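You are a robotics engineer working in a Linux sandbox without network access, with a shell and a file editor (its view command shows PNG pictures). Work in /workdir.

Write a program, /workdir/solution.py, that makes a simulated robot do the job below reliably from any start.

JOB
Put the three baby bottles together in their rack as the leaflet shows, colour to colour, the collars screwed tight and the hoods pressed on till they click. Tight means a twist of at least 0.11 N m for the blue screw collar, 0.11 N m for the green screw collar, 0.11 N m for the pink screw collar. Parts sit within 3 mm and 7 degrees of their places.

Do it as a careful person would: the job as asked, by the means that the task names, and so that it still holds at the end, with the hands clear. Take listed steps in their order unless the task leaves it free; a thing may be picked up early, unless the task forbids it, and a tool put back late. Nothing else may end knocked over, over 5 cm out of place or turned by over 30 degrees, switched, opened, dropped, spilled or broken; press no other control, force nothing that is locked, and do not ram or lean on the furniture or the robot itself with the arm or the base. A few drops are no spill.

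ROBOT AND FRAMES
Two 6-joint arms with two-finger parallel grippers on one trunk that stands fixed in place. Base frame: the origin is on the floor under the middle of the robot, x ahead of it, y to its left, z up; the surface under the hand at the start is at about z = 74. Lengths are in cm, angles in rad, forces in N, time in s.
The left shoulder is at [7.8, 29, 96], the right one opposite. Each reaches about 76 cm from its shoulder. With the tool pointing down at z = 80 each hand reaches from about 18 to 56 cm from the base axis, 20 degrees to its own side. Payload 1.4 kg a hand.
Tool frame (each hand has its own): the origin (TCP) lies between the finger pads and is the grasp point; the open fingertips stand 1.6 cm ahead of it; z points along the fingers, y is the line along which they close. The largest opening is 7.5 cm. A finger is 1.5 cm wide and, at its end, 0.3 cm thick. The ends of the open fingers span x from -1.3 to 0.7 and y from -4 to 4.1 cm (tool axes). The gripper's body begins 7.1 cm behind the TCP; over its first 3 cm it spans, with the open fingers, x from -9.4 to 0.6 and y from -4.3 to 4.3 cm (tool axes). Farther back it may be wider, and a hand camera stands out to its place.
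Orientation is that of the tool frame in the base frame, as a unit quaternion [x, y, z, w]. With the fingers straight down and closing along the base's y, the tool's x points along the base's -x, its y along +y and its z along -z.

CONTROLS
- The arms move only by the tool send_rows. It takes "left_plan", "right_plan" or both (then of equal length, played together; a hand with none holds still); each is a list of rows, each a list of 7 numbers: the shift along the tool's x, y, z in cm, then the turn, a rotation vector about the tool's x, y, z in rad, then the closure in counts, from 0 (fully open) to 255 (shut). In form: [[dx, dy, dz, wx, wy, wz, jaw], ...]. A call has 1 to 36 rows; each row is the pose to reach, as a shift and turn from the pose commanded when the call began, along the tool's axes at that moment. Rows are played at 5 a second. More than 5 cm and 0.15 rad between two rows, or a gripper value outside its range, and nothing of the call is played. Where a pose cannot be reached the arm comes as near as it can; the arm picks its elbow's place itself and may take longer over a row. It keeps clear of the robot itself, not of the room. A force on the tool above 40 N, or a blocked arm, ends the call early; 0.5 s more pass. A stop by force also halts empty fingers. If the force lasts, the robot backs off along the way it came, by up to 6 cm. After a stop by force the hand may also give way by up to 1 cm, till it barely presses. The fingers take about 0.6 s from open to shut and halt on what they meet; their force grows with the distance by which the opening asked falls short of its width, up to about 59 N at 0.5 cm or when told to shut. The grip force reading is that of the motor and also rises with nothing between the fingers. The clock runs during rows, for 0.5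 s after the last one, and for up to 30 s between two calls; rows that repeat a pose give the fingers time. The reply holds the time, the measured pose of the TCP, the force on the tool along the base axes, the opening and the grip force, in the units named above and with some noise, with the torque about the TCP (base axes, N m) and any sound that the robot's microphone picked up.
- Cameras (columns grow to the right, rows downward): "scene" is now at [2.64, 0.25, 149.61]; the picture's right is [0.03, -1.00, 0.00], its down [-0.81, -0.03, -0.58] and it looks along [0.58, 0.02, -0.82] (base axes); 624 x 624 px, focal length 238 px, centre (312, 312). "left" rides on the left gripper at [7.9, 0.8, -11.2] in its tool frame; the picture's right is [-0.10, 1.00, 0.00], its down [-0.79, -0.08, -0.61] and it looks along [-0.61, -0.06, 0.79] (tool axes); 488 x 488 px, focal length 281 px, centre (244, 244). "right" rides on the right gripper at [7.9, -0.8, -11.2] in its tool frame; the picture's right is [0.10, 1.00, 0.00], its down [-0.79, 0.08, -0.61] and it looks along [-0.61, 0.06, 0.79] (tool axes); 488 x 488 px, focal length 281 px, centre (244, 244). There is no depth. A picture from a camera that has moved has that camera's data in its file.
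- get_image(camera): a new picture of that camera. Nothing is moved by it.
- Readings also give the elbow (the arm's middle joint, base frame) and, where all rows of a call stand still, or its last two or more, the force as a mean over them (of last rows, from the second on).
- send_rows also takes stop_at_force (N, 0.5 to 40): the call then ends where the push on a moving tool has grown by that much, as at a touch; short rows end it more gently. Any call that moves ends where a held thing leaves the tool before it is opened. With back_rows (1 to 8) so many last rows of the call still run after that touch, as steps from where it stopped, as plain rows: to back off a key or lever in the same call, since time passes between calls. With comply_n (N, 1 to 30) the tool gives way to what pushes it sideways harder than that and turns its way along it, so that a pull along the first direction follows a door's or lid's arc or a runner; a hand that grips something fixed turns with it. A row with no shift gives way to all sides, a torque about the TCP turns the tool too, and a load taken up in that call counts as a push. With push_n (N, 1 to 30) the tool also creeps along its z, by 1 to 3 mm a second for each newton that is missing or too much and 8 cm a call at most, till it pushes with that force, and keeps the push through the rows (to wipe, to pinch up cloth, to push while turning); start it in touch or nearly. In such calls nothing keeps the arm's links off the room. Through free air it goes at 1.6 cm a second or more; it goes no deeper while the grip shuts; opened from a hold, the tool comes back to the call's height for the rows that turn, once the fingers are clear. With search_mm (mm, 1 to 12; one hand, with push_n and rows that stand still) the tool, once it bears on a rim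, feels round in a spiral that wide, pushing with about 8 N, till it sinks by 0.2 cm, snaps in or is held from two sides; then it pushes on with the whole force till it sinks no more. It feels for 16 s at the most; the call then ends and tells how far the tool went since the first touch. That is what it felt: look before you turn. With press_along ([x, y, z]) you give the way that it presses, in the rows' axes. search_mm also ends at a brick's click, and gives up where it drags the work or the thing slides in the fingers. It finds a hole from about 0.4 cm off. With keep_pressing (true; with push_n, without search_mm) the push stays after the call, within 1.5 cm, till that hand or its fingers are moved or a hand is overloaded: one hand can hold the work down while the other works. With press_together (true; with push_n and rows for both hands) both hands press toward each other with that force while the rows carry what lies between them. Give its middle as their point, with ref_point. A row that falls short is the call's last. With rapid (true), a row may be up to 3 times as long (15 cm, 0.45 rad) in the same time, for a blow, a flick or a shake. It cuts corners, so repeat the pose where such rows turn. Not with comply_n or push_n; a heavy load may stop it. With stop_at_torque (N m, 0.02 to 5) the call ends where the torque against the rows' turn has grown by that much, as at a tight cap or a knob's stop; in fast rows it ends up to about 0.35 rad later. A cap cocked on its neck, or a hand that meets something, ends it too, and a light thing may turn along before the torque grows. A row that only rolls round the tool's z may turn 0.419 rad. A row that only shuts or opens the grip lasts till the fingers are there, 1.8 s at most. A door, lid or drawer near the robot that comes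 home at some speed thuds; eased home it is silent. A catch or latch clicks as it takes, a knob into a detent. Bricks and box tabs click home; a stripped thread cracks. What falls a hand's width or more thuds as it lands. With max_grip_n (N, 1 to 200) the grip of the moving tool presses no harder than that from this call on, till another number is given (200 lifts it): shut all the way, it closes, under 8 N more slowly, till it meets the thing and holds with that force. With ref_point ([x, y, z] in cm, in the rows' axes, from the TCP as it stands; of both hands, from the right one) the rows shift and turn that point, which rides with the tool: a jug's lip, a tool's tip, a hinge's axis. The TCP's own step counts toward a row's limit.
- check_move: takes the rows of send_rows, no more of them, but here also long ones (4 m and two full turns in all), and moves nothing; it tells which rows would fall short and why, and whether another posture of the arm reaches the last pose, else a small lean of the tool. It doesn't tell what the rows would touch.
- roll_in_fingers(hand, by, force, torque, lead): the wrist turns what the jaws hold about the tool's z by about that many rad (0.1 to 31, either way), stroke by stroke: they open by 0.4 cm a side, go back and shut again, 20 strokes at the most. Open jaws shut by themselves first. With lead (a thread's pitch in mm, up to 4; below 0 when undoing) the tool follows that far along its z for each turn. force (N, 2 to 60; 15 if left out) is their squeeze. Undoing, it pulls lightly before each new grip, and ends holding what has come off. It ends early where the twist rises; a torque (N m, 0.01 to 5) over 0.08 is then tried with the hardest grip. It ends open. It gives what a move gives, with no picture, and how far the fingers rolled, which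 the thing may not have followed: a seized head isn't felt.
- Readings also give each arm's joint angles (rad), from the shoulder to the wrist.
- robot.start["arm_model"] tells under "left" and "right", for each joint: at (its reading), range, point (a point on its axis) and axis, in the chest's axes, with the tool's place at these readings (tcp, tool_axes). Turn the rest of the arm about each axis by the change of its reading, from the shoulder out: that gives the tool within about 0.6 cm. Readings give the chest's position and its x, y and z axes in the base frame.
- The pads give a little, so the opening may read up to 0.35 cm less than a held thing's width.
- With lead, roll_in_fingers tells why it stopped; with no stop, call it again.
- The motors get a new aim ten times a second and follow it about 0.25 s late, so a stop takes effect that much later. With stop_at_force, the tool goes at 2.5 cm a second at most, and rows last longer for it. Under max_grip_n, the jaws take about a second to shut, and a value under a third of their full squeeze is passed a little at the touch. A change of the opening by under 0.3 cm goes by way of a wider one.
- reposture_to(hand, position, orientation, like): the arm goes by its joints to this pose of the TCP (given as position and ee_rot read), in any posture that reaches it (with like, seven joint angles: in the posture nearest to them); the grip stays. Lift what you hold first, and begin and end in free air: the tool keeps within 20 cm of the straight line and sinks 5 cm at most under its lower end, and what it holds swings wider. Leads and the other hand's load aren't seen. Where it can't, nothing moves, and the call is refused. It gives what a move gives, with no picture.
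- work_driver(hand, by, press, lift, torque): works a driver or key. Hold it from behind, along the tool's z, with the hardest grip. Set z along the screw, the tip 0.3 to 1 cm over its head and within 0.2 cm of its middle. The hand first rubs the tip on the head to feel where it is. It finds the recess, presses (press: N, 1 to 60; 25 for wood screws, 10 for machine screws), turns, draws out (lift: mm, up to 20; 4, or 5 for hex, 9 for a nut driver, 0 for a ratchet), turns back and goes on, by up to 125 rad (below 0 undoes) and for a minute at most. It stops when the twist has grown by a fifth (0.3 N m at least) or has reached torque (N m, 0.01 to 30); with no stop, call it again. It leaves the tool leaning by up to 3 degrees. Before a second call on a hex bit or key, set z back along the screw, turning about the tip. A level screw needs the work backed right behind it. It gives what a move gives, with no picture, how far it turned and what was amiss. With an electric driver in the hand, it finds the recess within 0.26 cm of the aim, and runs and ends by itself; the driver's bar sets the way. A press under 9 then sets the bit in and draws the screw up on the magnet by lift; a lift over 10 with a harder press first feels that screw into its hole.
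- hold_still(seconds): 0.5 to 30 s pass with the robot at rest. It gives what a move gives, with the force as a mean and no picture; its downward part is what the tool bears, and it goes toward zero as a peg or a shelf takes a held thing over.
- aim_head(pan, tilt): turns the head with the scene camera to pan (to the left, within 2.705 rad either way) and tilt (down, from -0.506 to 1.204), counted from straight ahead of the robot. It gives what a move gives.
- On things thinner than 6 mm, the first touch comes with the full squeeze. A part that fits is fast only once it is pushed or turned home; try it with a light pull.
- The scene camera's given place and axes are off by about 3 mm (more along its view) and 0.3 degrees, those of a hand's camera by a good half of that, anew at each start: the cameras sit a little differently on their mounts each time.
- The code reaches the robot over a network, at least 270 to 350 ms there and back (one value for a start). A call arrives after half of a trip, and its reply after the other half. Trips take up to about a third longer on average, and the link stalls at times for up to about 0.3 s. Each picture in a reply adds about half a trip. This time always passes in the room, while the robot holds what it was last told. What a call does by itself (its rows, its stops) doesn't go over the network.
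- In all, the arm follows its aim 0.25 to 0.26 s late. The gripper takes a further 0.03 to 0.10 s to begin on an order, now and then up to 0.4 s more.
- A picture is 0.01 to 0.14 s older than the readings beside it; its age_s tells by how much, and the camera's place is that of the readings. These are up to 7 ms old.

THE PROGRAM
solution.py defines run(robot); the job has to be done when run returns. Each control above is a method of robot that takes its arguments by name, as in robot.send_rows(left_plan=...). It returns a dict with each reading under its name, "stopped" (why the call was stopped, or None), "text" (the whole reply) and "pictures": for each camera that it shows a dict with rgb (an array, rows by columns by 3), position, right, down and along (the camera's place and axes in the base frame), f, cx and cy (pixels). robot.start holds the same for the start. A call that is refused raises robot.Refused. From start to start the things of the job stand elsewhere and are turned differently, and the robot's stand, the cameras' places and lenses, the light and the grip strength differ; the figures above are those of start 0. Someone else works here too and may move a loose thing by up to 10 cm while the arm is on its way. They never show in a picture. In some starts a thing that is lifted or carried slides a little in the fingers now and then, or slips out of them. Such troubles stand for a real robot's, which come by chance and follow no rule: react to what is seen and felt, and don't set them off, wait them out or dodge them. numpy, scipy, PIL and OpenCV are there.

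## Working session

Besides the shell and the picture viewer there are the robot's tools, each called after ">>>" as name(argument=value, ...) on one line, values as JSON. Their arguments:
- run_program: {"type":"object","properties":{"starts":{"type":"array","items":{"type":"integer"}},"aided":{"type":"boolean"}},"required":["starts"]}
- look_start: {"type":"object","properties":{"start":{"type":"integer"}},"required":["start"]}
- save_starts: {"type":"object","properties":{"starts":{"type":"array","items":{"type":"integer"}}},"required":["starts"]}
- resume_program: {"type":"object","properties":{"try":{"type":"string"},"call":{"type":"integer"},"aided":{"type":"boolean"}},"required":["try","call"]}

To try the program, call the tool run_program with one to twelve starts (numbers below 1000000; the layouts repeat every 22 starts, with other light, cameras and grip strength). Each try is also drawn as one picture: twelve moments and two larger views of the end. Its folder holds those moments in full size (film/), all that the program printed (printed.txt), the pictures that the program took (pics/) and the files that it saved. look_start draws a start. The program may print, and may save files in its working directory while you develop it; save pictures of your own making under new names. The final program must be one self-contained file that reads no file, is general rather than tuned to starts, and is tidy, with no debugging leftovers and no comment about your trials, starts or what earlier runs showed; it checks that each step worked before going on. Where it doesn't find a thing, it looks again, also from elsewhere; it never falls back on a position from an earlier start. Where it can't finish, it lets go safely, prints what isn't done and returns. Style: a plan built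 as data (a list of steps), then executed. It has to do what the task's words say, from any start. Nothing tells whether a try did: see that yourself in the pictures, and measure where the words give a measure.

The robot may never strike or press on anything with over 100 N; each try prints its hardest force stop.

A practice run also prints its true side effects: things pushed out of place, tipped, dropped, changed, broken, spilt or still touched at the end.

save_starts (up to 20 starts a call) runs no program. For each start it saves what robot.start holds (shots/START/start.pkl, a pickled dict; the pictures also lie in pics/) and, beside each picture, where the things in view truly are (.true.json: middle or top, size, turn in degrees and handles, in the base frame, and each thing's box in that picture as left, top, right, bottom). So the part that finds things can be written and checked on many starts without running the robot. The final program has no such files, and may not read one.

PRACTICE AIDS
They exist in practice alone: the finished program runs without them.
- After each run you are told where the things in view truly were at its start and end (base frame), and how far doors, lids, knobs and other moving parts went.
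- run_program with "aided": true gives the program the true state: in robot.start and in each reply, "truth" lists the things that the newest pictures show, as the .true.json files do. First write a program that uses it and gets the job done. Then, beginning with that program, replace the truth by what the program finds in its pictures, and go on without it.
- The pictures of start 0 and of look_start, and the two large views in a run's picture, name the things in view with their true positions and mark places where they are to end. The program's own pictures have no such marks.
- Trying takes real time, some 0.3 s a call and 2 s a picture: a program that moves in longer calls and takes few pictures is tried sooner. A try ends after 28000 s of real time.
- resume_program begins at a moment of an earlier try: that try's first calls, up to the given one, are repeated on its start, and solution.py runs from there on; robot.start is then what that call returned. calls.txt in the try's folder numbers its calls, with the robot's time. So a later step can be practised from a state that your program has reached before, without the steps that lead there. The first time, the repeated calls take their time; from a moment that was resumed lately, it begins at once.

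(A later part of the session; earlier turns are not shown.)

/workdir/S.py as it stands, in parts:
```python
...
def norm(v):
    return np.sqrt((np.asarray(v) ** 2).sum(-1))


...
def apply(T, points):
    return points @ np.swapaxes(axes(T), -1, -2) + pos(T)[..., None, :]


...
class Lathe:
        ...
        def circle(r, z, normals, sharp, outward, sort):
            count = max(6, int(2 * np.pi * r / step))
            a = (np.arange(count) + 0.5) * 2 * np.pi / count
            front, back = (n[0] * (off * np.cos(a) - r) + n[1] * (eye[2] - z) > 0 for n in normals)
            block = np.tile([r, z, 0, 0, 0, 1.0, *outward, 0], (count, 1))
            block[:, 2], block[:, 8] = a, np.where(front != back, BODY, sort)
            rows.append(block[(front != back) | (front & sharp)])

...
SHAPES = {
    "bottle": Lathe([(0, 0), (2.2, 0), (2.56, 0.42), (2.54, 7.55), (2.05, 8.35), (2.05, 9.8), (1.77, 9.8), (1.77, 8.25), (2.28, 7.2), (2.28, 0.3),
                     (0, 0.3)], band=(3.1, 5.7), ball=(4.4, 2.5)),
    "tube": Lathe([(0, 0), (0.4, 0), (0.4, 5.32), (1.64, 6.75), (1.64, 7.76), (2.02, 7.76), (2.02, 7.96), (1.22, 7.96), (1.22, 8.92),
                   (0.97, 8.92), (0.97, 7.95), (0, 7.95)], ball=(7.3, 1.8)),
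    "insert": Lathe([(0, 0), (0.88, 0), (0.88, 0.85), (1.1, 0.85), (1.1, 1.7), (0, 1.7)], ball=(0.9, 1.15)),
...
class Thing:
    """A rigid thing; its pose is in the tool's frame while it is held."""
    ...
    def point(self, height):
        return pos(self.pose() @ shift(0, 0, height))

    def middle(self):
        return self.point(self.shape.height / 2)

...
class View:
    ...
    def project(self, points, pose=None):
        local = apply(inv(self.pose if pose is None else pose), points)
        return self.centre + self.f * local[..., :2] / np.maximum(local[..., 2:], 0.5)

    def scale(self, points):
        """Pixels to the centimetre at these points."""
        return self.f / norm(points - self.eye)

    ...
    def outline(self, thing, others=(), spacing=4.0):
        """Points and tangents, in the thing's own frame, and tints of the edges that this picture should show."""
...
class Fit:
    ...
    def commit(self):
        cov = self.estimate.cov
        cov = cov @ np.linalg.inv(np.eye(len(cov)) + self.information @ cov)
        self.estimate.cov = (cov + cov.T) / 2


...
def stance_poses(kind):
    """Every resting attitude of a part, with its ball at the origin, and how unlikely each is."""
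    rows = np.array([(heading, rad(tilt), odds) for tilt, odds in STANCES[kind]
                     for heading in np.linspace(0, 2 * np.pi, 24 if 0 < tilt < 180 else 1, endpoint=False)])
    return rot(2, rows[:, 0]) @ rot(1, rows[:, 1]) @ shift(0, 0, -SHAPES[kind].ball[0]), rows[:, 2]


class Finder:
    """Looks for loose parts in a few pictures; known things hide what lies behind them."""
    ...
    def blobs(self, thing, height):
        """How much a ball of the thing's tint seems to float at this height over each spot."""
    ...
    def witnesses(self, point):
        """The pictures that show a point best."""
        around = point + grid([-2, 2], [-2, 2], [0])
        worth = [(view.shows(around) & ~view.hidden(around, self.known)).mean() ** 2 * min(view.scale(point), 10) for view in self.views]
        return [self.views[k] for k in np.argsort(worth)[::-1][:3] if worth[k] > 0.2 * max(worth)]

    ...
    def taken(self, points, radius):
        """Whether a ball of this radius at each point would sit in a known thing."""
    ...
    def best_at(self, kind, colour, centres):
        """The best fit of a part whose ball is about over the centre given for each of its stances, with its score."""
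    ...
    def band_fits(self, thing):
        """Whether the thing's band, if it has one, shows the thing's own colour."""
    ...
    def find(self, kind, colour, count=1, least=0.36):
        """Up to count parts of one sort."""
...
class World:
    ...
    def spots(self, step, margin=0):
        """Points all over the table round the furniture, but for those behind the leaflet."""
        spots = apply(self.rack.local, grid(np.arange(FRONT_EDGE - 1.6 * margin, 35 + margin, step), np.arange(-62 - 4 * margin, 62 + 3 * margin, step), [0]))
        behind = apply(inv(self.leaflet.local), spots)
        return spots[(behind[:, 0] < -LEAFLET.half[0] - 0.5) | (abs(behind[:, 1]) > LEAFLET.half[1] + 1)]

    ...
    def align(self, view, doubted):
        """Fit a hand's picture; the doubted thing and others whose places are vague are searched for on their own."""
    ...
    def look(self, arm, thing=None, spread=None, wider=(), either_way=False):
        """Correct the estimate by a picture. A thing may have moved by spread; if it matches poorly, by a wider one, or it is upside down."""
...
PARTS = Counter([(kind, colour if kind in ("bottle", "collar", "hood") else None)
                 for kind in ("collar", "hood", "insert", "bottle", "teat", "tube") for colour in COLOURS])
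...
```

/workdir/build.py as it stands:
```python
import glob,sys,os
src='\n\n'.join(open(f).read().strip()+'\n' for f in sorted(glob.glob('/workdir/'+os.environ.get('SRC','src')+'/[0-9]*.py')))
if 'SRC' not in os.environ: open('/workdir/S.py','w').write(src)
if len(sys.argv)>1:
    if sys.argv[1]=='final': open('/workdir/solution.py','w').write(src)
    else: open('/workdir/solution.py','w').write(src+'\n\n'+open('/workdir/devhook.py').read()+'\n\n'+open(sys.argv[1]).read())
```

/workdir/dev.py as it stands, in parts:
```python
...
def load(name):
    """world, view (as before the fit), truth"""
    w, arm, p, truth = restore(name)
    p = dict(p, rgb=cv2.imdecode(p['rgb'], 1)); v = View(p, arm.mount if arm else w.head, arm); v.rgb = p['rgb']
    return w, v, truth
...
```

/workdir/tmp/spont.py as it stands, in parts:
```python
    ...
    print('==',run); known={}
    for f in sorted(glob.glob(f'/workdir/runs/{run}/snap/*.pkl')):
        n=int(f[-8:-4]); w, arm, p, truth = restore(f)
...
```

```bash
cd /workdir; cat src/45_find.py; cat tmp/sv2.py | head -40; cat tmp/dev.py | head -70
```

```text
# ---------------------------------------------------------------------------
# Finding the furniture and the loose parts in pictures.
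# ---------------------------------------------------------------------------

RING_PITCH, POST_PITCH = 9.3, 9.5

# The ways in which a part can rest: the tilt of its axis (degrees) and how unlikely that is.
STANCES = {
    "bottle": [(0, 0), (90, 0.02), (180, 0.05)],
    "tube": [(78.5, 0), (180, 0.05)],
    "insert": [(0, 0), (180, 0.01), (85, 0.04)],
    "teat": [(0, 0), (106, 0.04)],
    "collar": [(0, 0), (180, 0.04), (90, 0.04)],
    "hood": [(0, 0), (180, 0.07), (90, 0.06)],
}


def find_flat(view, thing, span, turn_span=0.1):
    """Slide and turn a piece of furniture, within these spans, to where the picture shows it best."""
    for blur, step, turn in ((2.5, 1.0, 0.07), (1.3, 0.4, 0.025), (0.7, 0.15, 0.008)):
        points, tangents, tints = view.outline(thing, spacing=3)
        normals = view.normals(apply(thing.local, points), tangents @ axes(thing.local).T)[1]
        steps, turns = (size * np.arange(-round(limit / size), round(limit / size) + 1) for size, limit in ((step, span), (turn, turn_span)))
        poses = displaced(thing.local, grid(steps, steps, [0], [0], [0], turns))
        scores = np.concatenate([view.agreement(view.project(apply(part, points)), normals, tints, blur).mean(1)
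                                 for part in np.array_split(poses, 1 + len(poses) // 400)])
        thing.local, span, turn_span = poses[scores.argmax()], 2 * step, turn
    return scores.max()


def floor_under(points, furniture):
    """The height of the table, or of the board or plate on it, under each point."""
    floor = np.full(points.shape[:-1], TABLE)
    for thing in furniture:
        inside = (abs(apply(inv(thing.local), points)[..., :2]) < thing.shape.half[:2]).all(-1)
        floor[inside] = TABLE + thing.shape.height
    return floor


def rested(shape, poses, furniture):
    """The poses, raised or lowered till the shape just touches the floor."""
    points = apply(poses, np.vstack([shape.rims, shape.skin]))
    return shift(0, 0, (floor_under(points, furniture) - points[..., 2]).max(-1)) @ poses


def on_the_level(shape, poses, furniture):
    feet = apply(poses, shape.rims[::3])
    return np.ptp(floor_under(feet + 0.4 * unit(feet - feet.mean(-2, keepdims=True)), furniture), axis=-1) == 0


def settled(kind, poses, furniture):
    """The poses as the floor would have them: clear of any step, a part takes one of its stances."""
    shape, stances, axis = SHAPES[kind], rad([tilt for tilt, _ in STANCES[kind]]), poses[..., :3, 2]
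    centre, tilt = shift(0, 0, shape.ball[0]), angle_between(axis, UP)
    turn = (stances[abs(tilt[..., None] - stances).argmin(-1)] - tilt) * on_the_level(shape, poses, furniture)
    moves = np.concatenate([0 * axis, unit(np.cross(UP, axis)) * turn[..., None]], -1)
    return rested(shape, displaced(poses @ centre, moves) @ inv(centre), furniture)


def stance_poses(kind):
    """Every resting attitude of a part, with its ball at the origin, and how unlikely each is."""
    rows = np.array([(heading, rad(tilt), odds) for tilt, odds in STANCES[kind]
                     for heading in np.linspace(0, 2 * np.pi, 24 if 0 < tilt < 180 else 1, endpoint=False)])
    return rot(2, rows[:, 0]) @ rot(1, rows[:, 1]) @ shift(0, 0, -SHAPES[kind].ball[0]), rows[:, 2]


class Finder:
    """Looks for loose parts in a few pictures; known things hide what lies behind them."""

    def __init__(self, views, furniture, known, spots):
        self.views, self.furniture, self.known = views, furniture, list(known)
        self.spots = spots + UP * (floor_under(spots, furniture) - spots[:, 2])[:, None]
        self.random = np.random.default_rng(0)

    def blobs(self, thing, height):
        """How much a ball of the thing's tint seems to float at this height over each spot."""
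        centres, tints = self.spots + height * UP, thing.pieces[0].tints
        tint = tints[BAND if thing.shape.band else BODY]
        turns = np.linspace(0, 2 * np.pi, 12, endpoint=False)
        normals = np.stack([np.cos(turns), np.sin(turns)], 1)
        total, weights = np.zeros(len(centres)), np.full(len(centres), 2.0)
        for view in self.views:
            shown = np.flatnonzero(view.shows(centres))
            if len(shown):
                scale, pixels = view.scale(centres[shown]), view.project(centres[shown])[:, None]
                rim = thing.shape.ball[1] * scale[:, None, None] * normals
                like = likeness(unlikeness(view.blurred(2.5)[1], tint), tint).astype("f4")
                filled = sum(share * view.sample(like, pixels + part * rim) for part, share in ((0.45, 0.35), (0.8, 0.35), (1.4, -0.7)))
                rimmed = view.agreement(pixels + rim, normals, tints[BODY], view.blur_for(centres[shown].mean(0), 0.2 * thing.shape.ball[1]))
                total[shown] += np.minimum(scale, 8) * (filled * (1 if thing.shape.band else 0.5) + rimmed).mean(1)
                weights[shown] += np.minimum(scale, 8)
        return total / weights

    def witnesses(self, point):
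        """The pictures that show a point best."""
        around = point + grid([-2, 2], [-2, 2], [0])
        worth = [(view.shows(around) & ~view.hidden(around, self.known)).mean() ** 2 * min(view.scale(point), 10) for view in self.views]
        return [self.views[k] for k in np.argsort(worth)[::-1][:3] if worth[k] > 0.2 * max(worth)]

    def scores(self, thing, poses, views, length, slide=0):
        """The mean agreement of the thing's edges at each of some poses close to its own."""
        total, count = np.zeros(len(poses)), 12.0
        for view in views:
            points, tangents, tints = view.outline(thing, self.known, 3.0 if length < 0.3 else 4.5)
            if len(points):
                normals = view.normals(apply(thing.local, points), tangents @ axes(thing.local).T)[1]
                slides = grid(*[np.arange(-slide, slide + 1)] * 2) * 0.08 * view.scale(thing.middle())
                pixels = view.project(apply(poses, points)) + slides[:, None, None]
                weights = np.where(tints.any(1), 1, 0.5)
                total += (view.agreement(pixels, normals, tints, view.blur_for(thing.middle(), length)) @ weights).max(0)
                count += weights.sum()
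        return total / count

    def polish(self, thing, views):
        """Shift and tilt a thing on the floor till it fits best; it prefers to lie low."""
        centre = shift(0, 0, thing.shape.ball[0])
        for size, length in ((1, 0.35), (0.6, 0.35), (0.5, 0.18), (0.25, 0.18)):
            moves = self.random.normal(size=(90, 6)) * size * [0.4, 0.4, 0, 0.12, 0.12, 0.1] * np.minimum(np.arange(90), 1)[:, None]
            moves[::2, 3:5] = 0
            poses = settled(thing.kind, displaced(thing.local @ centre, moves) @ inv(centre), self.furniture)
            thing.local = poses[(self.scores(thing, poses, views, length) - 0.12 * pos(poses @ centre)[:, 2]).argmax()]
        return self.score(thing, views)

    def score(self, thing, views):
        return self.scores(thing, thing.local[None], views, 0.15, slide=3)[0]

    def taken(self, points, radius):
        """Whether a ball of this radius at each point would sit in a known thing."""
        taken = np.zeros(points.shape[:-1], bool)
        for thing in self.known:
            for piece in thing.pieces:
                if isinstance(piece.shape, Lathe):
                    height, size = piece.shape.ball or (2.0, piece.shape.radius)
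                    local = apply(inv(thing.pose() @ piece.offset), points.reshape(-1, 3)).reshape(points.shape)
                    taken |= (norm(local - height * UP) < 0.7 * (size + radius)) | piece.shape.holds(local)
        return taken

    def best_at(self, kind, colour, centres):
        """The best fit of a part whose ball is about over the centre given for each of its stances, with its score."""
        views, trials = self.witnesses(centres.mean(0) + 2 * UP), []
        for attitude, odds, centre in zip(*stance_poses(kind), centres):
            thing = Thing(kind, rested(SHAPES[kind], shift(centre) @ attitude, self.furniture), colour)
            poses = shift(grid(*[np.arange(-2, 3) * 0.2 * thing.shape.ball[1]] * 2, [0])) @ thing.local
            scores = self.scores(thing, poses, views, 0.35)
            thing.local = poses[scores.argmax()]
            trials.append((scores.max() - odds, odds, thing))
        trials = sorted(trials, key=lambda trial: -trial[0])[:4]
        return max(((self.polish(thing, views) - odds, thing) for score, odds, thing in trials if score >= trials[0][0] - 0.08),
                   key=lambda trial: trial[0])

    def band_fits(self, thing):
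        """Whether the thing's band, if it has one, shows the thing's own colour."""
        if not thing.shape.band:
            return True
        points, tint = apply(thing.local, Lathe.circles([(thing.shape.radius + 0.02, np.mean(thing.shape.band))], 0.4)), np.zeros(2)
        for view in self.witnesses(thing.middle()):
            tint += (view.shows(points) & ~view.hidden(points, self.known + [thing])) @ view.sample(view.tones, view.project(points))[:, 1:]
        return thing.colour == max(COLOURS, key=lambda colour: unit(np.array(TINTS[colour])) @ tint)

    def find(self, kind, colour, count=1, least=0.36):
        """Up to count parts of one sort."""
        probe, trials = Thing(kind, np.eye(4), colour), []
        heights = np.round(-apply(stance_poses(kind)[0], probe.shape.rims)[..., 2].min(1) * 2) / 2
        maps = {height: self.blobs(probe, height) * ~self.taken(self.spots + height * UP, probe.shape.ball[1]) for height in set(heights)}
        best = np.max(list(maps.values()), 0)
        for _ in range(12 + 8 * count):
            if best.max() < 0.05 or sum(score > 0.55 for score, _ in trials) >= count:
                break
            near = np.flatnonzero(norm((self.spots - self.spots[best.argmax()])[:, :2]) < 2.5)
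            best[near] = 0
            score, thing = self.best_at(kind, colour, self.spots[[near[maps[height][near].argmax()] for height in heights]])
            ball = thing.point(thing.shape.ball[0])
            rivals = [trial for trial in trials if norm(trial[1].point(thing.shape.ball[0]) - ball) < 1.5 * thing.shape.ball[1]
                      or norm(trial[1].middle() - thing.middle()) < 2]
            free = norm((self.spots - ball)[:, :2]).min() < 1 and not self.taken(ball, thing.shape.ball[1])
            if score > max([least] + [rival for rival, _ in rivals]) and free and self.band_fits(thing):
                trials = [trial for trial in trials if trial not in rivals] + [(score, thing)]
        trials.sort(key=lambda trial: -trial[0])
        self.known += [thing for _, thing in trials[:count]]
        return [thing for _, thing in trials[:count]]
from sv import *
ims=[]
for a in sys.argv[1:]:
    s,x,y=map(float,a.split(',')); w,views,U=get(int(s)); u=min(U,key=lambda u:norm(np.array(u['centre'][:2])-[x,y])); k=kind_of(u['name'])
    col=next((c for c in COLOURS if c in u['name']),None); th=Thing(k,true_pose(u),col); F=Finder(views,w.furniture,w.things,w.spots(.6)); c=th.point(th.shape.ball[0])
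    sc,found=F.best_at(k,col,np.tile(c,(len(stance_poses(k)[0]),1)))
    print(s,u['name'],u['centre'],u['tilt'],u['yaw'],'ball',c,'rack',pos(w.rack.local),'taken',F.taken(c,th.shape.ball[1]),'spot',norm((F.spots-c)[:,:2]).min().round(2),'best_at %.2f'%sc,found.middle(),found.local[:3,2],th.local[:3,2])
    row=[]
    for v in F.witnesses(th.middle()):
        p=v.project(th.middle()[None])[0];h=7*v.scale(c);kk=130/h
        im=cv2.warpAffine(v.rgb[...,::-1].copy(),np.array([[kk,0,130-kk*p[0]],[0,kk,130-kk*p[1]]]),(260,260),flags=cv2.INTER_CUBIC)
        P=v.outline(found,F.known)[0]
        if len(P):
            for q in (v.project(apply(found.local,P))-p)*kk+130: cv2.circle(im,tuple(q.astype(int)),1,(0,0,255))
        row.append(im)
    ims.append(np.hstack(row+[np.zeros((260,260,3),'u1')]*(3-len(row))))
cv2.imwrite('m.png',np.vstack(ims))cat: tmp/dev.py: No such file or directory
```

```bash
cd /workdir; cat dev.py | head -80; ls tmp/*.py | wc -l; cat tmp/sv.py | head -60; cat tmp/svall.sh; ls data/sv | head -40
```

```text
"""offline helpers"""
import sys; sys.path.insert(0,'/workdir')
import S, pickle, glob, os
from S import *
np.set_printoptions(precision=2, suppress=True, linewidth=200)
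def _shared(): return dict(SHAPES, RING=RING, POST=POST, PLATE=PLATE, BOARD=BOARD, LEAFLET=LEAFLET)
def restore(name, robot=None):
    class U(pickle.Unpickler):
        def persistent_load(s, k): return robot if k == 'robot' else _shared()[k]
    return U(open(name, 'rb')).load()
def load(name):
    """world, view (as before the fit), truth"""
    w, arm, p, truth = restore(name)
    p = dict(p, rgb=cv2.imdecode(p['rgb'], 1)); v = View(p, arm.mount if arm else w.head, arm); v.rgb = p['rgb']
    return w, v, truth
def calls(run):
    out = []
    with open(f'/workdir/runs/{run}/calls.pkl', 'rb') as f:
        while True:
            try: out.append(pickle.load(f))
            except EOFError: return out
def side_view(v, pose, r=3.4, z0=-.5, z1=11.5, k=60):
    """picture resampled on the plane through the thing's axis, facing the camera"""
    eye = apply(inv(pose), v.eye[None])[0]; b = np.arctan2(eye[1], eye[0])
    Z, R = np.meshgrid(np.arange(z1, z0, -1 / k), np.arange(-r, r, 1 / k), indexing='ij')
    d = np.hypot(*eye[:2]); c = abs(R) / d
    a = b + np.sign(R) * np.arccos(c)
    P = np.stack([abs(R) * np.cos(a), abs(R) * np.sin(a), Z], -1)
    px = v.project(apply(pose, P.reshape(-1, 3))).reshape(R.shape + (2,)).astype('f4')
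    im = cv2.remap(v.rgb[..., ::-1].copy(), px, None, cv2.INTER_CUBIC)
    for z in range(int(np.ceil(z0)), int(z1) + 1):
        y = int((z1 - z) * k); cv2.line(im, (0, y), (12, y), (0, 255, 255)); cv2.putText(im, str(z), (12, y + 4), 0, .4, (0, 255, 255))
    for x in range(-int(r), int(r) + 1):
        X = int((x + r) * k); cv2.line(im, (X, 0), (X, 12), (0, 255, 255))
    return im
def kind_of(n): return 'hood' if 'hood' in n else n.split()[-1]
def true_pose(t):
    T = rot(2, rad(t['yaw'])) @ rot(0, rad(t['tilt'])) if t['tilt'] else np.eye(4)
    return shift(t['centre']) @ T @ shift(0, 0, -t['size'][2] / 2)
def survey_dir(s): return glob.glob(f'/workdir/runs/02[23]_start{s}')[0]
def truth_of(s):
    out = []
    for t in pickle.load(open(survey_dir(s) + '/truth.pkl', 'rb')):
        k = kind_of(t['name'])
        if k in SHAPES and not any(kind_of(o['name']) == k and norm(np.array(o['centre']) - t['centre']) < 1.5 for o in out): out.append(t)
    return out
76
from dev import *
import time
def get(s):
    w,pics,U=restore(f'/workdir/data/sv/{s}.pkl'); views=[]
    for p,arm,m in pics:
        rgb=cv2.imdecode(p['rgb'],1); v=View(dict(p,rgb=rgb),m,arm); v.rgb=rgb; views.append(v)
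    return w,views,U
def all_starts(): return sorted(int(os.path.basename(f)[:-4]) for f in glob.glob('/workdir/data/sv/*.pkl'))
def do(s):
    w,views,U=get(s); t0=time.time(); F=Finder(views,w.furniture,w.things,w.spots(0.6)); found=[]
    for (k,c),n in PARTS.items(): found+=F.find(k,c,n,0.42)
    out=[];used=set()
    for t in found:
        m=[(i,u) for i,u in enumerate(U) if kind_of(u['name'])==t.kind and norm(t.middle()-u['centre'])<2.2]
        F.known.remove(t); sc=F.score(t,F.witnesses(t.middle())); F.known.append(t)
        tilt=np.degrees(angle_between(t.local[:3,2],UP))
        if not m and t.colour=='pink' and t.kind!='bottle' and sc>0.55: continue
        if not m: out.append(f'FALSE? {t}{t.middle()[:2].round()} t{tilt:.0f} s{sc:.2f}')
        else:
            used.add(m[0][0]);u=m[0][1]
            if abs(tilt-u['tilt'])>20 or (t.kind!='bottle' and u['tilt']>20 and u['tilt']<160 and angle_between(t.local[:3,2],true_pose(u)[:3,2])>0.4): out.append(f'pose {t}{t.middle()[:2].round()} t{tilt:.0f}/{u["tilt"]}')
            elif sc<0.48: out.append(f'weak {t} {sc:.2f}')
    out+=[f"MISSED {u['name']}{u['centre']} t{u['tilt']}" for i,u in enumerate(U) if i not in used]
    print(s,f'{len(found)}/{len(U)} {time.time()-t0:.0f}s',*out,sep=' | ',flush=True)
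if __name__=='__main__':
    for s in ([int(a) for a in sys.argv[2:]] or all_starts())[int(sys.argv[1])::2]: do(s)
cd /workdir; python3 build.py; cd tmp; (python3 sv.py 0 $@ > a.txt 2>&1 & python3 sv.py 1 $@ > b.txt 2>&1; wait); sort -n a.txt b.txt | cut -c1-330
0.pkl
1.pkl
10.pkl
11.pkl
12.pkl
13.pkl
14.pkl
15.pkl
16.pkl
17.pkl
18.pkl
19.pkl
2.pkl
20.pkl
21.pkl
22.pkl
23.pkl
24.pkl
25.pkl
27.pkl
28.pkl
29.pkl
3.pkl
31.pkl
33.pkl
34.pkl
36.pkl
4.pkl
5.pkl
50.pkl
55.pkl
6.pkl
63.pkl
7.pkl
8.pkl
9.pkl
```

```bash
cd /workdir/tmp; python3 ../build.py >/dev/null; cat > rs.py <<'E'
from dev import *
# rs.py run last kind colour x y : replay the first round of a run's survey for one part
run,last,k,col,x,y=sys.argv[1:7]; col=None if col=='-' else col
files=[f for f in sorted(glob.glob(f'/workdir/runs/{run}/snap/*.pkl')) if int(f[-8:-4])<=int(last)]
views=[];
for f in files:
    w,v,truth=load(f)
    if views: w.look.__func__ and None
    if v.arm if hasattr(v,'arm') else True:
        try:
            fit=w.align(v,None); fit.commit(); v2=fit.view
        except Exception as e: print('no align',e)
    views.append(v)
nxt=sorted(glob.glob(f'/workdir/runs/{run}/snap/*.pkl'))[len(files)]
w,_,truth=load(nxt)
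print([ (str(t),t.middle().round(1).tolist()) for t in w.things if t.kind in SHAPES])
F=Finder(views,w.furniture,w.things,w.spots(.6)); c=np.array([float(x),float(y),74.8])
sc,found=F.best_at(k,col,np.tile(c,(len(stance_poses(k)[0]),1)))
ball=found.point(found.shape.ball[0])
print(sc,found.middle(),found.local[:3,2],'taken',F.taken(ball,found.shape.ball[1]),'band',F.band_fits(found))
probe=Thing(k,np.eye(4),col); b=F.blobs(probe,round((ball[2]-74.8)*2)/2); near=norm((F.spots-ball)[:,:2])<1.5; print('blob',b[near].max(),b.max(),(b>b[near].max()).sum())
row=[]
for v in F.witnesses(found.middle()):
    p=v.project(found.middle()[None])[0];h=9*v.scale(ball);kk=200/h
    im=cv2.warpAffine(v.rgb[...,::-1].copy(),np.array([[kk,0,200-kk*p[0]],[0,kk,200-kk*p[1]]]),(400,400),flags=cv2.INTER_CUBIC)
    P=v.outline(found,F.known)[0]
    if len(P):
        for q in (v.project(apply(found.local,P))-p)*kk+200: cv2.circle(im,tuple(q.astype(int)),1,(0,0,255))
    row.append(im)
cv2.imwrite('m.png',np.hstack(row))
print([(str(t),t.middle()) for t in F.find(k,col,1,0.42)])
E
python3 rs.py 042_start40 27 bottle green 58.6 28.6 2>&1 | cut -c1-900 | head -30
```

```text
[('blue collar', [48.3, -26.3, 76.1]), ('green collar', [31.9, -28.0, 75.9]), ('pink collar', [57.8, -38.4, 76.1]), ('blue hood', [49.9, -38.4, 77.2]), ('green hood', [80.4, -21.4, 76.4]), ('pink hood', [38.8, -17.7, 77.2]), ('insert', [37.8, -6.9, 74.9]), ('insert', [32.7, 4.8, 74.9]), ('insert', [38.0, 2.7, 74.9]), ('blue bottle', [45.9, 29.4, 79.7]), ('pink bottle', [53.5, 56.9, 78.9]), ('teat', [49.7, -50.7, 76.4]), ('teat', [55.9, -18.2, 77.1]), ('teat', [35.3, -42.4, 76.4]), ('tube', [36.9, 21.1, 75.7]), ('tube', [35.0, 36.8, 76.2]), ('tube', [52.7, 19.9, 76.1])]
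0.5658675837697208 [58.52 28.4  79.7 ] [-0. -0.  1.] taken False band True
blob 0.37891962285730557 0.3817635651684346 2
[('green bottle', array([58.5 , 28.41, 79.7 ]))]
```

View /workdir/tmp/m.png

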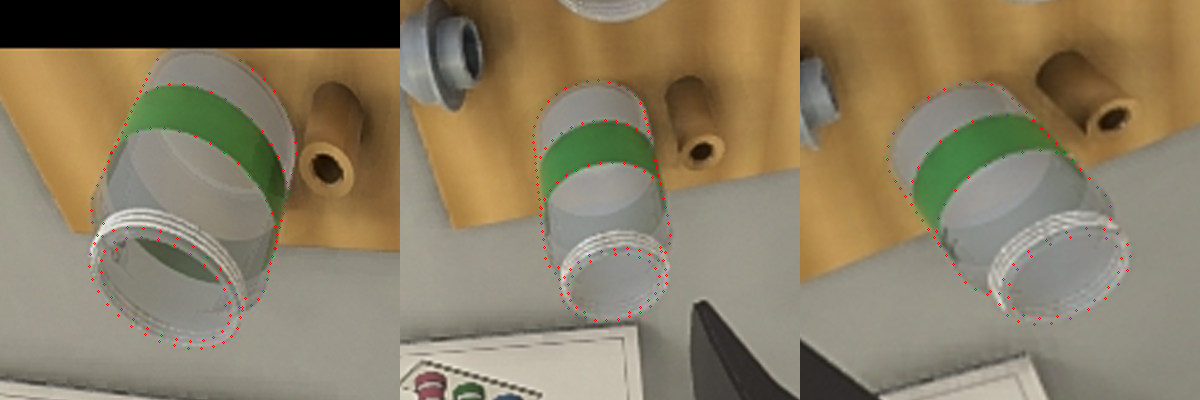

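```bash
cd /workdir; sed -n 1,125p src/30_view.py; cat devhook.py | head -120
```

```text
# ---------------------------------------------------------------------------
# Pictures, and one Gaussian estimate of all poses that they correct.
# ---------------------------------------------------------------------------

BLURS = (5, 2.5, 1.3, 0.7)


def likeness(distance, tint):
    return 1 / (1 + (distance / (0.06 + 0.3 * norm(tint))) ** 2)


def unlikeness(colours, tints):
    """How far colours (a tint and its glare) lie from tints; glare bleaches the pale teats."""
    pale = norm(tints - TINTS["teat"]) < 0.01
    return norm(colours[..., :2] - tints.astype("f4")) * (1 - 0.75 * pale * colours[..., 2])


def camera_pose(picture):
    u, _, vt = np.linalg.svd(np.array([picture["right"], picture["down"], picture["along"]]).T)
    pose = shift(picture["position"])
    pose[:3, :3] = u @ vt
    return pose


class Estimate:
    """The joint covariance of everything that can be nudged."""

    def __init__(self):
        self.blocks, self.cov = {}, np.zeros((0, 0))

    def reset(self, item, cov):
        """Forget what was known of item."""
        if item not in self.blocks:
            self.blocks[item] = slice(len(self.cov), len(self.cov) + len(cov))
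            self.cov = np.pad(self.cov, (0, len(cov)))
        self.loosen(item, cov, keep=0.0)

    def loosen(self, item, cov, keep=1.0):
        block = self.blocks[item]
        self.cov[block] *= np.reshape(keep, (-1, 1))
        self.cov[:, block] *= keep
        self.cov[block, block] += (np.diag(np.square(cov)) if np.ndim(cov) == 1 else cov) + 1e-10 * np.eye(len(cov))

    def of(self, item):
        return self.cov[self.blocks[item], self.blocks[item]]

    def nudge(self, d):
        for item, block in self.blocks.items():
            item.nudge(d[block])


class Mount:
    """How a camera sits off its given place, in its own axes, and the tint that it gives to grey."""

    def __init__(self):
        self.offset, self.grey = np.eye(4), None

    def nudge(self, d):
        self.offset = displaced(self.offset, d)


class View:
    """One picture. With an arm it is that hand's, and follows the estimate of the hand's pose."""

    def __init__(self, picture, mount, arm=None):
        self.mount, self.arm, self.held = mount, arm, arm and arm.held
        self.given = arm.camera if arm else camera_pose(picture)
        if arm:
            self.q, self.width = arm.q.copy(), arm.width
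        self.f, self.centre, self.size = picture["f"], np.array([picture["cx"], picture["cy"]]) - 0.5, len(picture["rgb"])
        r, g, b = np.moveaxis(np.log(cv2.GaussianBlur(picture["rgb"].astype("f4"), (0, 0), 0.6) + 12), -1, 0)
        self.tones = np.dstack([(r + g + b) / 3, 1.5 * (r - g), 1.2 * ((r + g) / 2 - b)])
        self.glare, self.blurs = np.clip((np.exp(b) - 207) / 30, 0, 1), {}
        self.locate()
        self.cover = np.zeros((self.size, self.size), "u1")
        if arm:
            self.mask_gripper()
        self.balance()

    def balance(self):
        """Take the camera's colour cast, as seen on the table, out of the tones."""
        if self.mount.grey is None:
            points = grid(np.arange(25, 75, 0.7), np.arange(-55, 55, 0.7), [TABLE])
            tints, grey = self.sample(self.tones, self.project(points[self.shows(points)]))[:, 1:], np.array([0.06, 0.13])
            for reach in (0.3, 0.15, 0.08, 0.05):
                grey = np.median(tints[norm(tints - grey) < max(reach, np.percentile(norm(tints - grey), 5))], 0)
            self.mount.grey = grey
        self.tones[..., 1:] -= self.mount.grey

    def locate(self):
        self.tool = self.arm.tool(self.q) if self.arm else np.eye(4)
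        self.pose = self.tool @ self.given @ self.mount.offset
        self.eye = pos(self.pose)

    def mask_gripper(self):
        """Mark the fingers with 1 and the gripper's body with 2."""
        body = grid([-9.7, 0.7], [-4.6, 4.6], [-5.4, -9.5])
        for value, hull in [(1, half) for half in np.split(finger_points(FINGER_HULL, self.width), 2)] + [(2, body)]:
            hull = cv2.convexHull(np.round(self.project(apply(self.tool, hull))).astype("i4"))
            cv2.fillConvexPoly(self.cover, hull, value)
            cv2.polylines(self.cover, [hull], True, value, 9)
        self.cover[int(0.82 * self.size):, int(0.15 * self.size):int(0.85 * self.size)] = 2

    def project(self, points, pose=None):
        local = apply(inv(self.pose if pose is None else pose), points)
        return self.centre + self.f * local[..., :2] / np.maximum(local[..., 2:], 0.5)

    def scale(self, points):
        """Pixels to the centimetre at these points."""
        return self.f / norm(points - self.eye)

    def blur_for(self, point, length):
        return BLURS[abs(np.log(np.array(BLURS) / (length * self.scale(point)))).argmin()]

    def sample(self, image, pixels):
        flat = pixels.reshape(-1, pixels.shape[-2], 2).astype("f4")
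        return cv2.remap(image, flat, None, cv2.INTER_LINEAR, borderMode=cv2.BORDER_REPLICATE).reshape(pixels.shape[:-1] + image.shape[2:])

    def shows(self, points):
        """Whether points fall in the picture and clear of the gripper."""
        pixels = self.project(points)
        inside = ((pixels > 3) & (pixels < self.size - 4)).all(-1) & ((points - self.eye) @ self.pose[:3, 2] > 2)
        column, row = np.moveaxis(np.clip(pixels + 0.5, 0, self.size - 1).astype(int), -1, 0)
        cover = self.cover[row, column]
        if self.arm:
# ---- development hook ----
import pickle, os, time as _time, traceback, zlib
np.set_printoptions(precision=2, suppress=True, linewidth=200)
import sys as _sys, types as _types
_S = _types.ModuleType('S'); _sys.modules['S'] = _S
for _n, _v in list(globals().items()):
    if isinstance(_v, type) and _v.__module__ == __name__:
        _v.__module__ = 'S'; setattr(_S, _n, _v)
LOG = open('log.txt', 'a', buffering=1)
def log(*a): print(*a, file=LOG)
class Rec:
    def __init__(s, r, n=0): s.r = r; s.start = r.start; s.Refused = r.Refused; s.n = n; s.t = 0; s.truth = None; s.f = open('calls.pkl', 'ab')
    def __getattr__(s, k):
        def call(**a):
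            try: r = getattr(s.r, k)(**a)
            except s.Refused as e: log(f'  #{s.n} !! REFUSED', k, e); raise
            s.n += 1; s.t = r.get('time', s.t)
            if r.get('truth') and k == 'get_image': s.truth = r['truth']
            extra = [l for l in r['text'].split('\n') if not l.startswith(('left_', 'right_', 'time', 'chest', 'head', 'left joints', 'right joints', 'taken'))]
            if extra or r.get('stopped'): log(f'  #{s.n} t={s.t} !!', r.get('stopped') or '', *extra)
            s.last = r
            return r
        return call
def _shared(): return dict(SHAPES, RING=RING, POST=POST, PLATE=PLATE, BOARD=BOARD, LEAFLET=LEAFLET)
def snapshot(obj, name):
    ids = {id(v): k for k, v in _shared().items()}
    class P(pickle.Pickler):
        def persistent_id(s, o): return 'robot' if isinstance(o, Rec) else ids.get(id(o))
    with open(name, 'wb') as f: P(f).dump(obj)
def restore(name, robot=None):
    class U(pickle.Unpickler):
        def persistent_load(s, k): return robot if k == 'robot' else _shared()[k]
    return U(open(name, 'rb')).load()
def overlay(fit, rgb, sc=2):
    v = fit.view; im = cv2.resize(np.ascontiguousarray(rgb[..., ::-1]), None, fx=sc, fy=sc, interpolation=cv2.INTER_CUBIC)
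    for t in fit.things:
        P = fit.edges(t)[0]
        if len(P):
            col = (0, 0, 255) if fit.support.get(t, 0) < .5 else (0, 255, 255)
            for a, b in (v.project(P) + .5) * sc:
                if 0 <= a < im.shape[1] - 1 and 0 <= b < im.shape[0] - 1: im[int(b):int(b) + 2, int(a):int(a) + 2] = col
    return im
_follow = Arm.follow
def follow(s, path, load=0.0, *a, **k):
    q0, sag = s.q, s.extra_lead.copy(); _follow(s, path, load, *a, **k)
    pickle.dump(dict(n=s.robot.n, arm=s.name, q0=q0, path=np.array(path), cmd=s.command, q=s.q, sag=sag, reading=s.reading, load=load, F=s.force, T=s.torque, held=str(s.held)), s.robot.f); s.robot.f.flush()
    d = difference(s.tool(path[-1]), s.tool())
    log(f'  #{s.robot.n} t={s.robot.t} {s.name[0]} {len(path)}r at', pos(s.tool()), 'miss', d[:3], 'dq', np.round((s.q - path[-1]) * 1e3).astype(int), 'F', s.force, 'T', s.torque, 'w', s.width)
Arm.follow = follow
_view = World.view
PIC = [None]
def view(s, arm=None):
    os.makedirs('snap', exist_ok=True); rob = s.robot
    v = _view(s, arm); p = PIC[0] = rob.last['pictures'][arm.name if arm else 'scene']
    snapshot((s, arm, dict(p, rgb=cv2.imencode('.png', p['rgb'])[1]), rob.truth), f'snap/{rob.n:04d}.pkl')
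    return v
World.view = view
_commit = Fit.commit
def tilt_of(T): return np.degrees(angle_between(T[:3, 2], UP))
def commit(s):
    _commit(s); w = s.view; rob = ROBOT[0]
    cv2.imwrite(f'snap/{rob.n:04d}.jpg', overlay(s, PIC[0]['rgb']))
    msg = ''
    if w.arm:
        d = w.arm.error_map(w.q) @ s.total[s.estimate.blocks[w.arm]]; msg = f'{w.arm.name[0]} dp {d[:3]} dw {np.degrees(d[3:]).round(1)}'
    moved = [f'{t}:{s.total[s.estimate.blocks[t]][:3]}/{np.degrees(norm(s.total[s.estimate.blocks[t]][3:])):.0f}d s{s.support[t]:.2f}n{s.count[t]}' for t in sorted(s.things, key=lambda t: t is not FOCUS[0]) if t is FOCUS[0] or norm(s.total[s.estimate.blocks[t]][:3]) > .3]
    log(f'  #{rob.n} LOOK q={s.quality():.2f} n={sum(s.count.values())}', msg, *moved[:3], truth_note(FOCUS[0]))
Fit.commit = commit
ROBOT = [None]; FOCUS = [None]
def kind_of(n): return 'hood' if 'hood' in n else n.split()[-1]
def truth_note(thing):
    if thing is None: return ''
    c = [t for t in ROBOT[0].truth or [] if kind_of(t['name']) == thing.kind and norm(thing.middle() - t['centre']) < 4]
    return ' '.join(f"ERR {thing.middle() - t['centre']} t{tilt_of(thing.pose()):.0f}/{t['tilt']}" for t in c)
def wrap(cls, name, before=None, after=None):
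    f = getattr(cls, name)
    def g(*a, **k):
        if before: before(*a)
        r = f(*a, **k)
        if after: after(r, *a)
        return r
    setattr(cls, name, g)
def say(leg): return f"{leg.arm.name} lean {np.degrees(np.arctan2(-leg.grip[2,0],-leg.grip[2,2])):.0f} w{leg.width:.2f} d{leg.doubt:g} final {leg.final} fall {leg.fall:.2f} rest {pos(leg.rest)} t{tilt_of(leg.rest):.0f}"
def focus(j, t, leg, *a, what=''): FOCUS[0] = t; log(what, t, t.middle(), f't{tilt_of(t.pose()):.0f}', say(leg))
for _n in ('pick', 'set_down', 'set_in'): wrap(Job, _n, lambda *a, _n=_n: focus(*a, what=_n.upper()))
for _n in ('screw', 'press'): wrap(Job, _n, lambda j, k, c: FOCUS.__setitem__(0, j.stacks[c][k]))
wrap(Planner, 'cheapest', after=lambda r, p: r[0] > 7 and log(f'   plan {p.thing} cost {r[0]:.1f} legs {len(r[1])} sites {len(p.sites)}'))
wrap(Job, 'seek', after=lambda r, j, t, v, rad_, least: log(f'   seek {t} r{rad_} -> {r:.2f}', t.middle(), f't{tilt_of(t.pose()):.0f}'))
wrap(Job, 'sits', after=lambda r, j, t, c, *a: log('   sits', r, t, t.middle() - pos(j.seat_of(t.kind, c)) - t.shape.middle, f't{tilt_of(t.pose()):.1f}', *a))
wrap(Arm, 'dip', before=lambda a, p, d: a.held and log('   DIP', np.array(d), 'offset', JOB[0].offset_now(a.held)), after=lambda r, a, p, d: a.held and log('   dipped', JOB[0].offset_now(a.held)))
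wrap(Arm, 'wriggle', before=lambda a, g, f: log('   WRIGGLE'))
wrap(Job, 'draw_near', before=lambda j, t: (FOCUS.__setitem__(0, t), log('DRAW', t, t.middle())))
JOB = [None]; COL = [None]
wrap(Job, 'enter', before=lambda j, t, leg, c, g: (JOB.__setitem__(0, j), COL.__setitem__(0, c)), after=lambda r, j, t, *a: log('   ENTER', t, r))
Job.offset_now = lambda j, t: t.point(0) - pos(j.seat_of(t.kind, COL[0]))
_second = World.second_guess
def second_guess(s, fit, doubted, item, cov, merit, *flip):
    m = merit(fit); r = _second(s, fit, doubted, item, cov, merit, *flip); log(f'   second guess {"FLIP " * len(flip)}{item if isinstance(item, Thing) else "arm"} {m:.2f} ->', f'{merit(r):.2f} TAKEN' if r is not fit else 'kept'); return r
World.second_guess = second_guess
wrap(Job, 'stance_at', after=lambda r, *a: log('   stance', r[0].name, f'lean {np.degrees(np.arccos(-r[1][2,2])):.0f}', np.degrees(r[2][[0, -1]])))
wrap(Arm, 'close', after=lambda r, a, f: log(f'  #{a.robot.n} closed', a.width, a.robot.last.get(a.name + '_grasp_force')))
wrap(Job, 'search', after=lambda r, j, v: log('FOUND', *[f'{t}{t.middle()[:2].round().astype(int)}t{tilt_of(t.pose()):.0f}' for t in j.world.things if t.kind in SHAPES and not t.seated], 'MISSING', dict(j.missing())))
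_attempt = attempt
def attempt(job, skill, *a):
    n = job.robot.n; log('STEP', skill, *a, f'#{n} t={job.robot.t} cpu={_time.process_time():.0f}')
    snapshot((job, (skill, *a)), f'step{n:04d}.pkl')
    r = _attempt(job, skill, *a)
    if r: log('TROUBLE', skill, *a, r); log(''.join(traceback.format_tb(r.__traceback__)[1:]).count('\n') and ' < '.join(f'{f.name}:{f.lineno}' for f in traceback.extract_tb(r.__traceback__) if f.name != 'g'))
    return r
_run = run
def run(robot):
    ROBOT[0] = Rec(robot)
    try: _run(ROBOT[0])
    except Exception as e: log('CRASH', traceback.format_exc()); print('CRASH', repr(e))
    log('END', f't={ROBOT[0].t} cpu={_time.process_time():.0f}', 'MB', __import__('resource').getrusage(0).ru_maxrss // 1024)
def resume(robot, run_, n, until=None):
    rob = ROBOT[0] = Rec(robot, n); job, step = restore(f'/workdir/runs/{run_}/step{n:04d}.pkl', rob)
    if until is False: return job
    plan = [s for s in PLAN[max(0, (PLAN.index(step) - 1) // 3 * 3 + 1):until] if s.skill != 'seat' and PLAN.index(s) >= PLAN.index(step) or s.skill == 'seat' and s.kind not in job.stacks[s.colour]]
    log('UNDONE', execute(job, plan)); attempt(job, 'finish')
```

```bash
cd /workdir/tmp; cat > rs2.py <<'E'
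from dev import *
run,last=sys.argv[1:3]
files=[f for f in sorted(glob.glob(f'/workdir/runs/{run}/snap/*.pkl')) if int(f[-8:-4])<=int(last)]
views=[]
for f in files:
    w,v,truth=load(f)
    if v.arm:
        fit=w.align(v,None); fit.commit()
    views.append(v)
F=Finder(views,w.furniture,w.things,w.spots(.6))
ba=F.best_at
def best_at(k,c,cs):
    r=ba(k,c,cs)
    if k=='bottle': print('   try',c,cs[0][:2],'%.2f'%r[0],r[1].middle(),r[1].local[2,2].round(2),F.band_fits(r[1]))
    return r
F.best_at=best_at
for (k,c),n in PARTS.items():
    print(k,c,[t.middle().round(1).tolist() for t in F.find(k,c,n,0.42)])
    if k=='teat': break
E
python3 rs2.py 042_start40 27 2>&1 | cut -c1-200 | head -70
```

```text
collar blue [[48.3, -26.3, 76.1]]
collar green [[31.9, -28.0, 75.8]]
collar pink [[57.8, -38.4, 76.1]]
hood blue [[49.9, -38.4, 77.2]]
hood green [[80.4, -21.4, 76.4]]
hood pink [[38.8, -17.7, 77.2]]
insert None [[37.8, -6.9, 74.9], [32.7, 4.8, 74.9], [38.0, 2.7, 74.9]]
   try blue [45.12 28.7 ] 0.64 [45.91 29.44 79.7 ] 1.0 True
bottle blue [[45.9, 29.4, 79.7]]
   try green [56.52 28.09] 0.40 [57.9  28.48 79.7 ] -1.0 True
   try green [ 30.07 -26.49] 0.29 [ 31.1  -27.88  78.93] -1.0 True
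   try green [34.93 39.51] 0.13 [34.17 40.69 79.78] 0.99 False
   try green [70.3   4.68] 0.18 [73.47  5.47 78.9 ] 1.0 False
   try green [37.31 15.51] 0.07 [37.14 16.88 76.53] 0.0 False
   try green [54.75 57.49] 0.39 [53.49 56.95 78.9 ] 1.0 False
   try green [51.72 22.69] 0.10 [54.65 23.81 77.35] -0.0 False
   try green [55.35 58.09] 0.28 [53.19 56.48 78.9 ] -1.0 False
   try green [46.3  2.9] 0.18 [49.96  2.1  77.36] 0.0 True
   try green [ 46.87 -25.9 ] 0.22 [ 47.86 -26.33  79.7 ] 1.0 False
   try green [ 34.26 -41.49] 0.16 [ 33.77 -42.76  76.55] -0.0 False
   try green [48.71 13.09] 0.17 [50.18 12.35 79.7 ] 1.0 False
   try green [56.52 28.09] 0.40 [57.91 28.48 79.7 ] -1.0 True
   try green [48.7   0.49] 0.16 [49.45  2.76 77.33] 0.01 True
   try green [ 30.05 -55.29] 0.12 [ 30.42 -55.97  76.55] -0.0 False
   try green [ 48.06 -35.5 ] 0.16 [ 49.75 -38.28  79.7 ] -1.0 False
   try green [ 31.27 -30.69] 0.29 [ 31.17 -27.75  78.9 ] -1.0 True
   try green [69.7  -1.32] 0.14 [72.53 -0.06 78.9 ] 1.0 True
   try green [63.12 30.48] 0.10 [65.24 33.04 76.54] 0.0 False
   try green [57.15 60.49] 0.17 [56.5  62.91 76.56] 0.0 False
bottle green []
   try pink [52.35 56.29] 0.53 [53.5  56.94 78.9 ] 1.0 True
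   try pink [ 55.26 -37.91] 0.24 [ 53.27 -38.2   77.35] -0.0 True
   try pink [34.93 39.51] 0.12 [34.23 40.71 79.87] 0.99 True
   try pink [70.3   4.68] 0.16 [73.13  5.39 78.9 ] 1.0 False
   try pink [52.35 56.29] 0.54 [53.49 56.96 78.9 ] 1.0 True
   try pink [48.69 -7.91] 0.18 [49.46 -8.87 79.7 ] 1.0 True
   try pink [37.31 15.51] 0.07 [37.2  16.85 76.54] -0.0 True
   try pink [ 34.26 -41.49] 0.17 [ 33.8  -42.71  76.56] 0.0 True
   try pink [50.52 22.09] 0.10 [54.41 23.82 77.34] 0.0 True
   try pink [60.12 28.08] 0.45 [58.5  28.42 79.7 ] 1.0 False
   try pink [48.71 13.09] 0.16 [50.21 12.36 79.7 ] 1.0 False
   try pink [ 30.07 -26.49] 0.19 [ 29.68 -25.8   78.9 ] 1.0 False
   try pink [ 46.87 -25.9 ] 0.21 [ 47.87 -26.33  79.7 ] 1.0 False
   try pink [63.12 30.48] 0.16 [61.14 29.16 77.36] 0.0 True
   try pink [ 47.45 -48.7 ] 0.10 [ 51.87 -50.21  76.54] 0.0 False
   try pink [69.09 -7.32] 0.12 [71.4 -8.1 78.9] 1.0 True
   try pink [ 34.28 -16.29] 0.18 [ 35.54 -18.04  79.82] 1.0 True
   try pink [55.95 58.69] 0.21 [54.82 59.09 76.56] -0.0 True
   try pink [57.15 60.49] 0.17 [56.5  62.89 76.56] 0.0 False
   try pink [ 30.05 -55.29] 0.12 [ 29.39 -56.11  76.55] 0.0 True
bottle pink [[53.5, 57.0, 78.9]]
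teat None [[49.8, -50.7, 76.4], [55.8, -18.2, 77.2], [35.3, -42.5, 76.5]]
```

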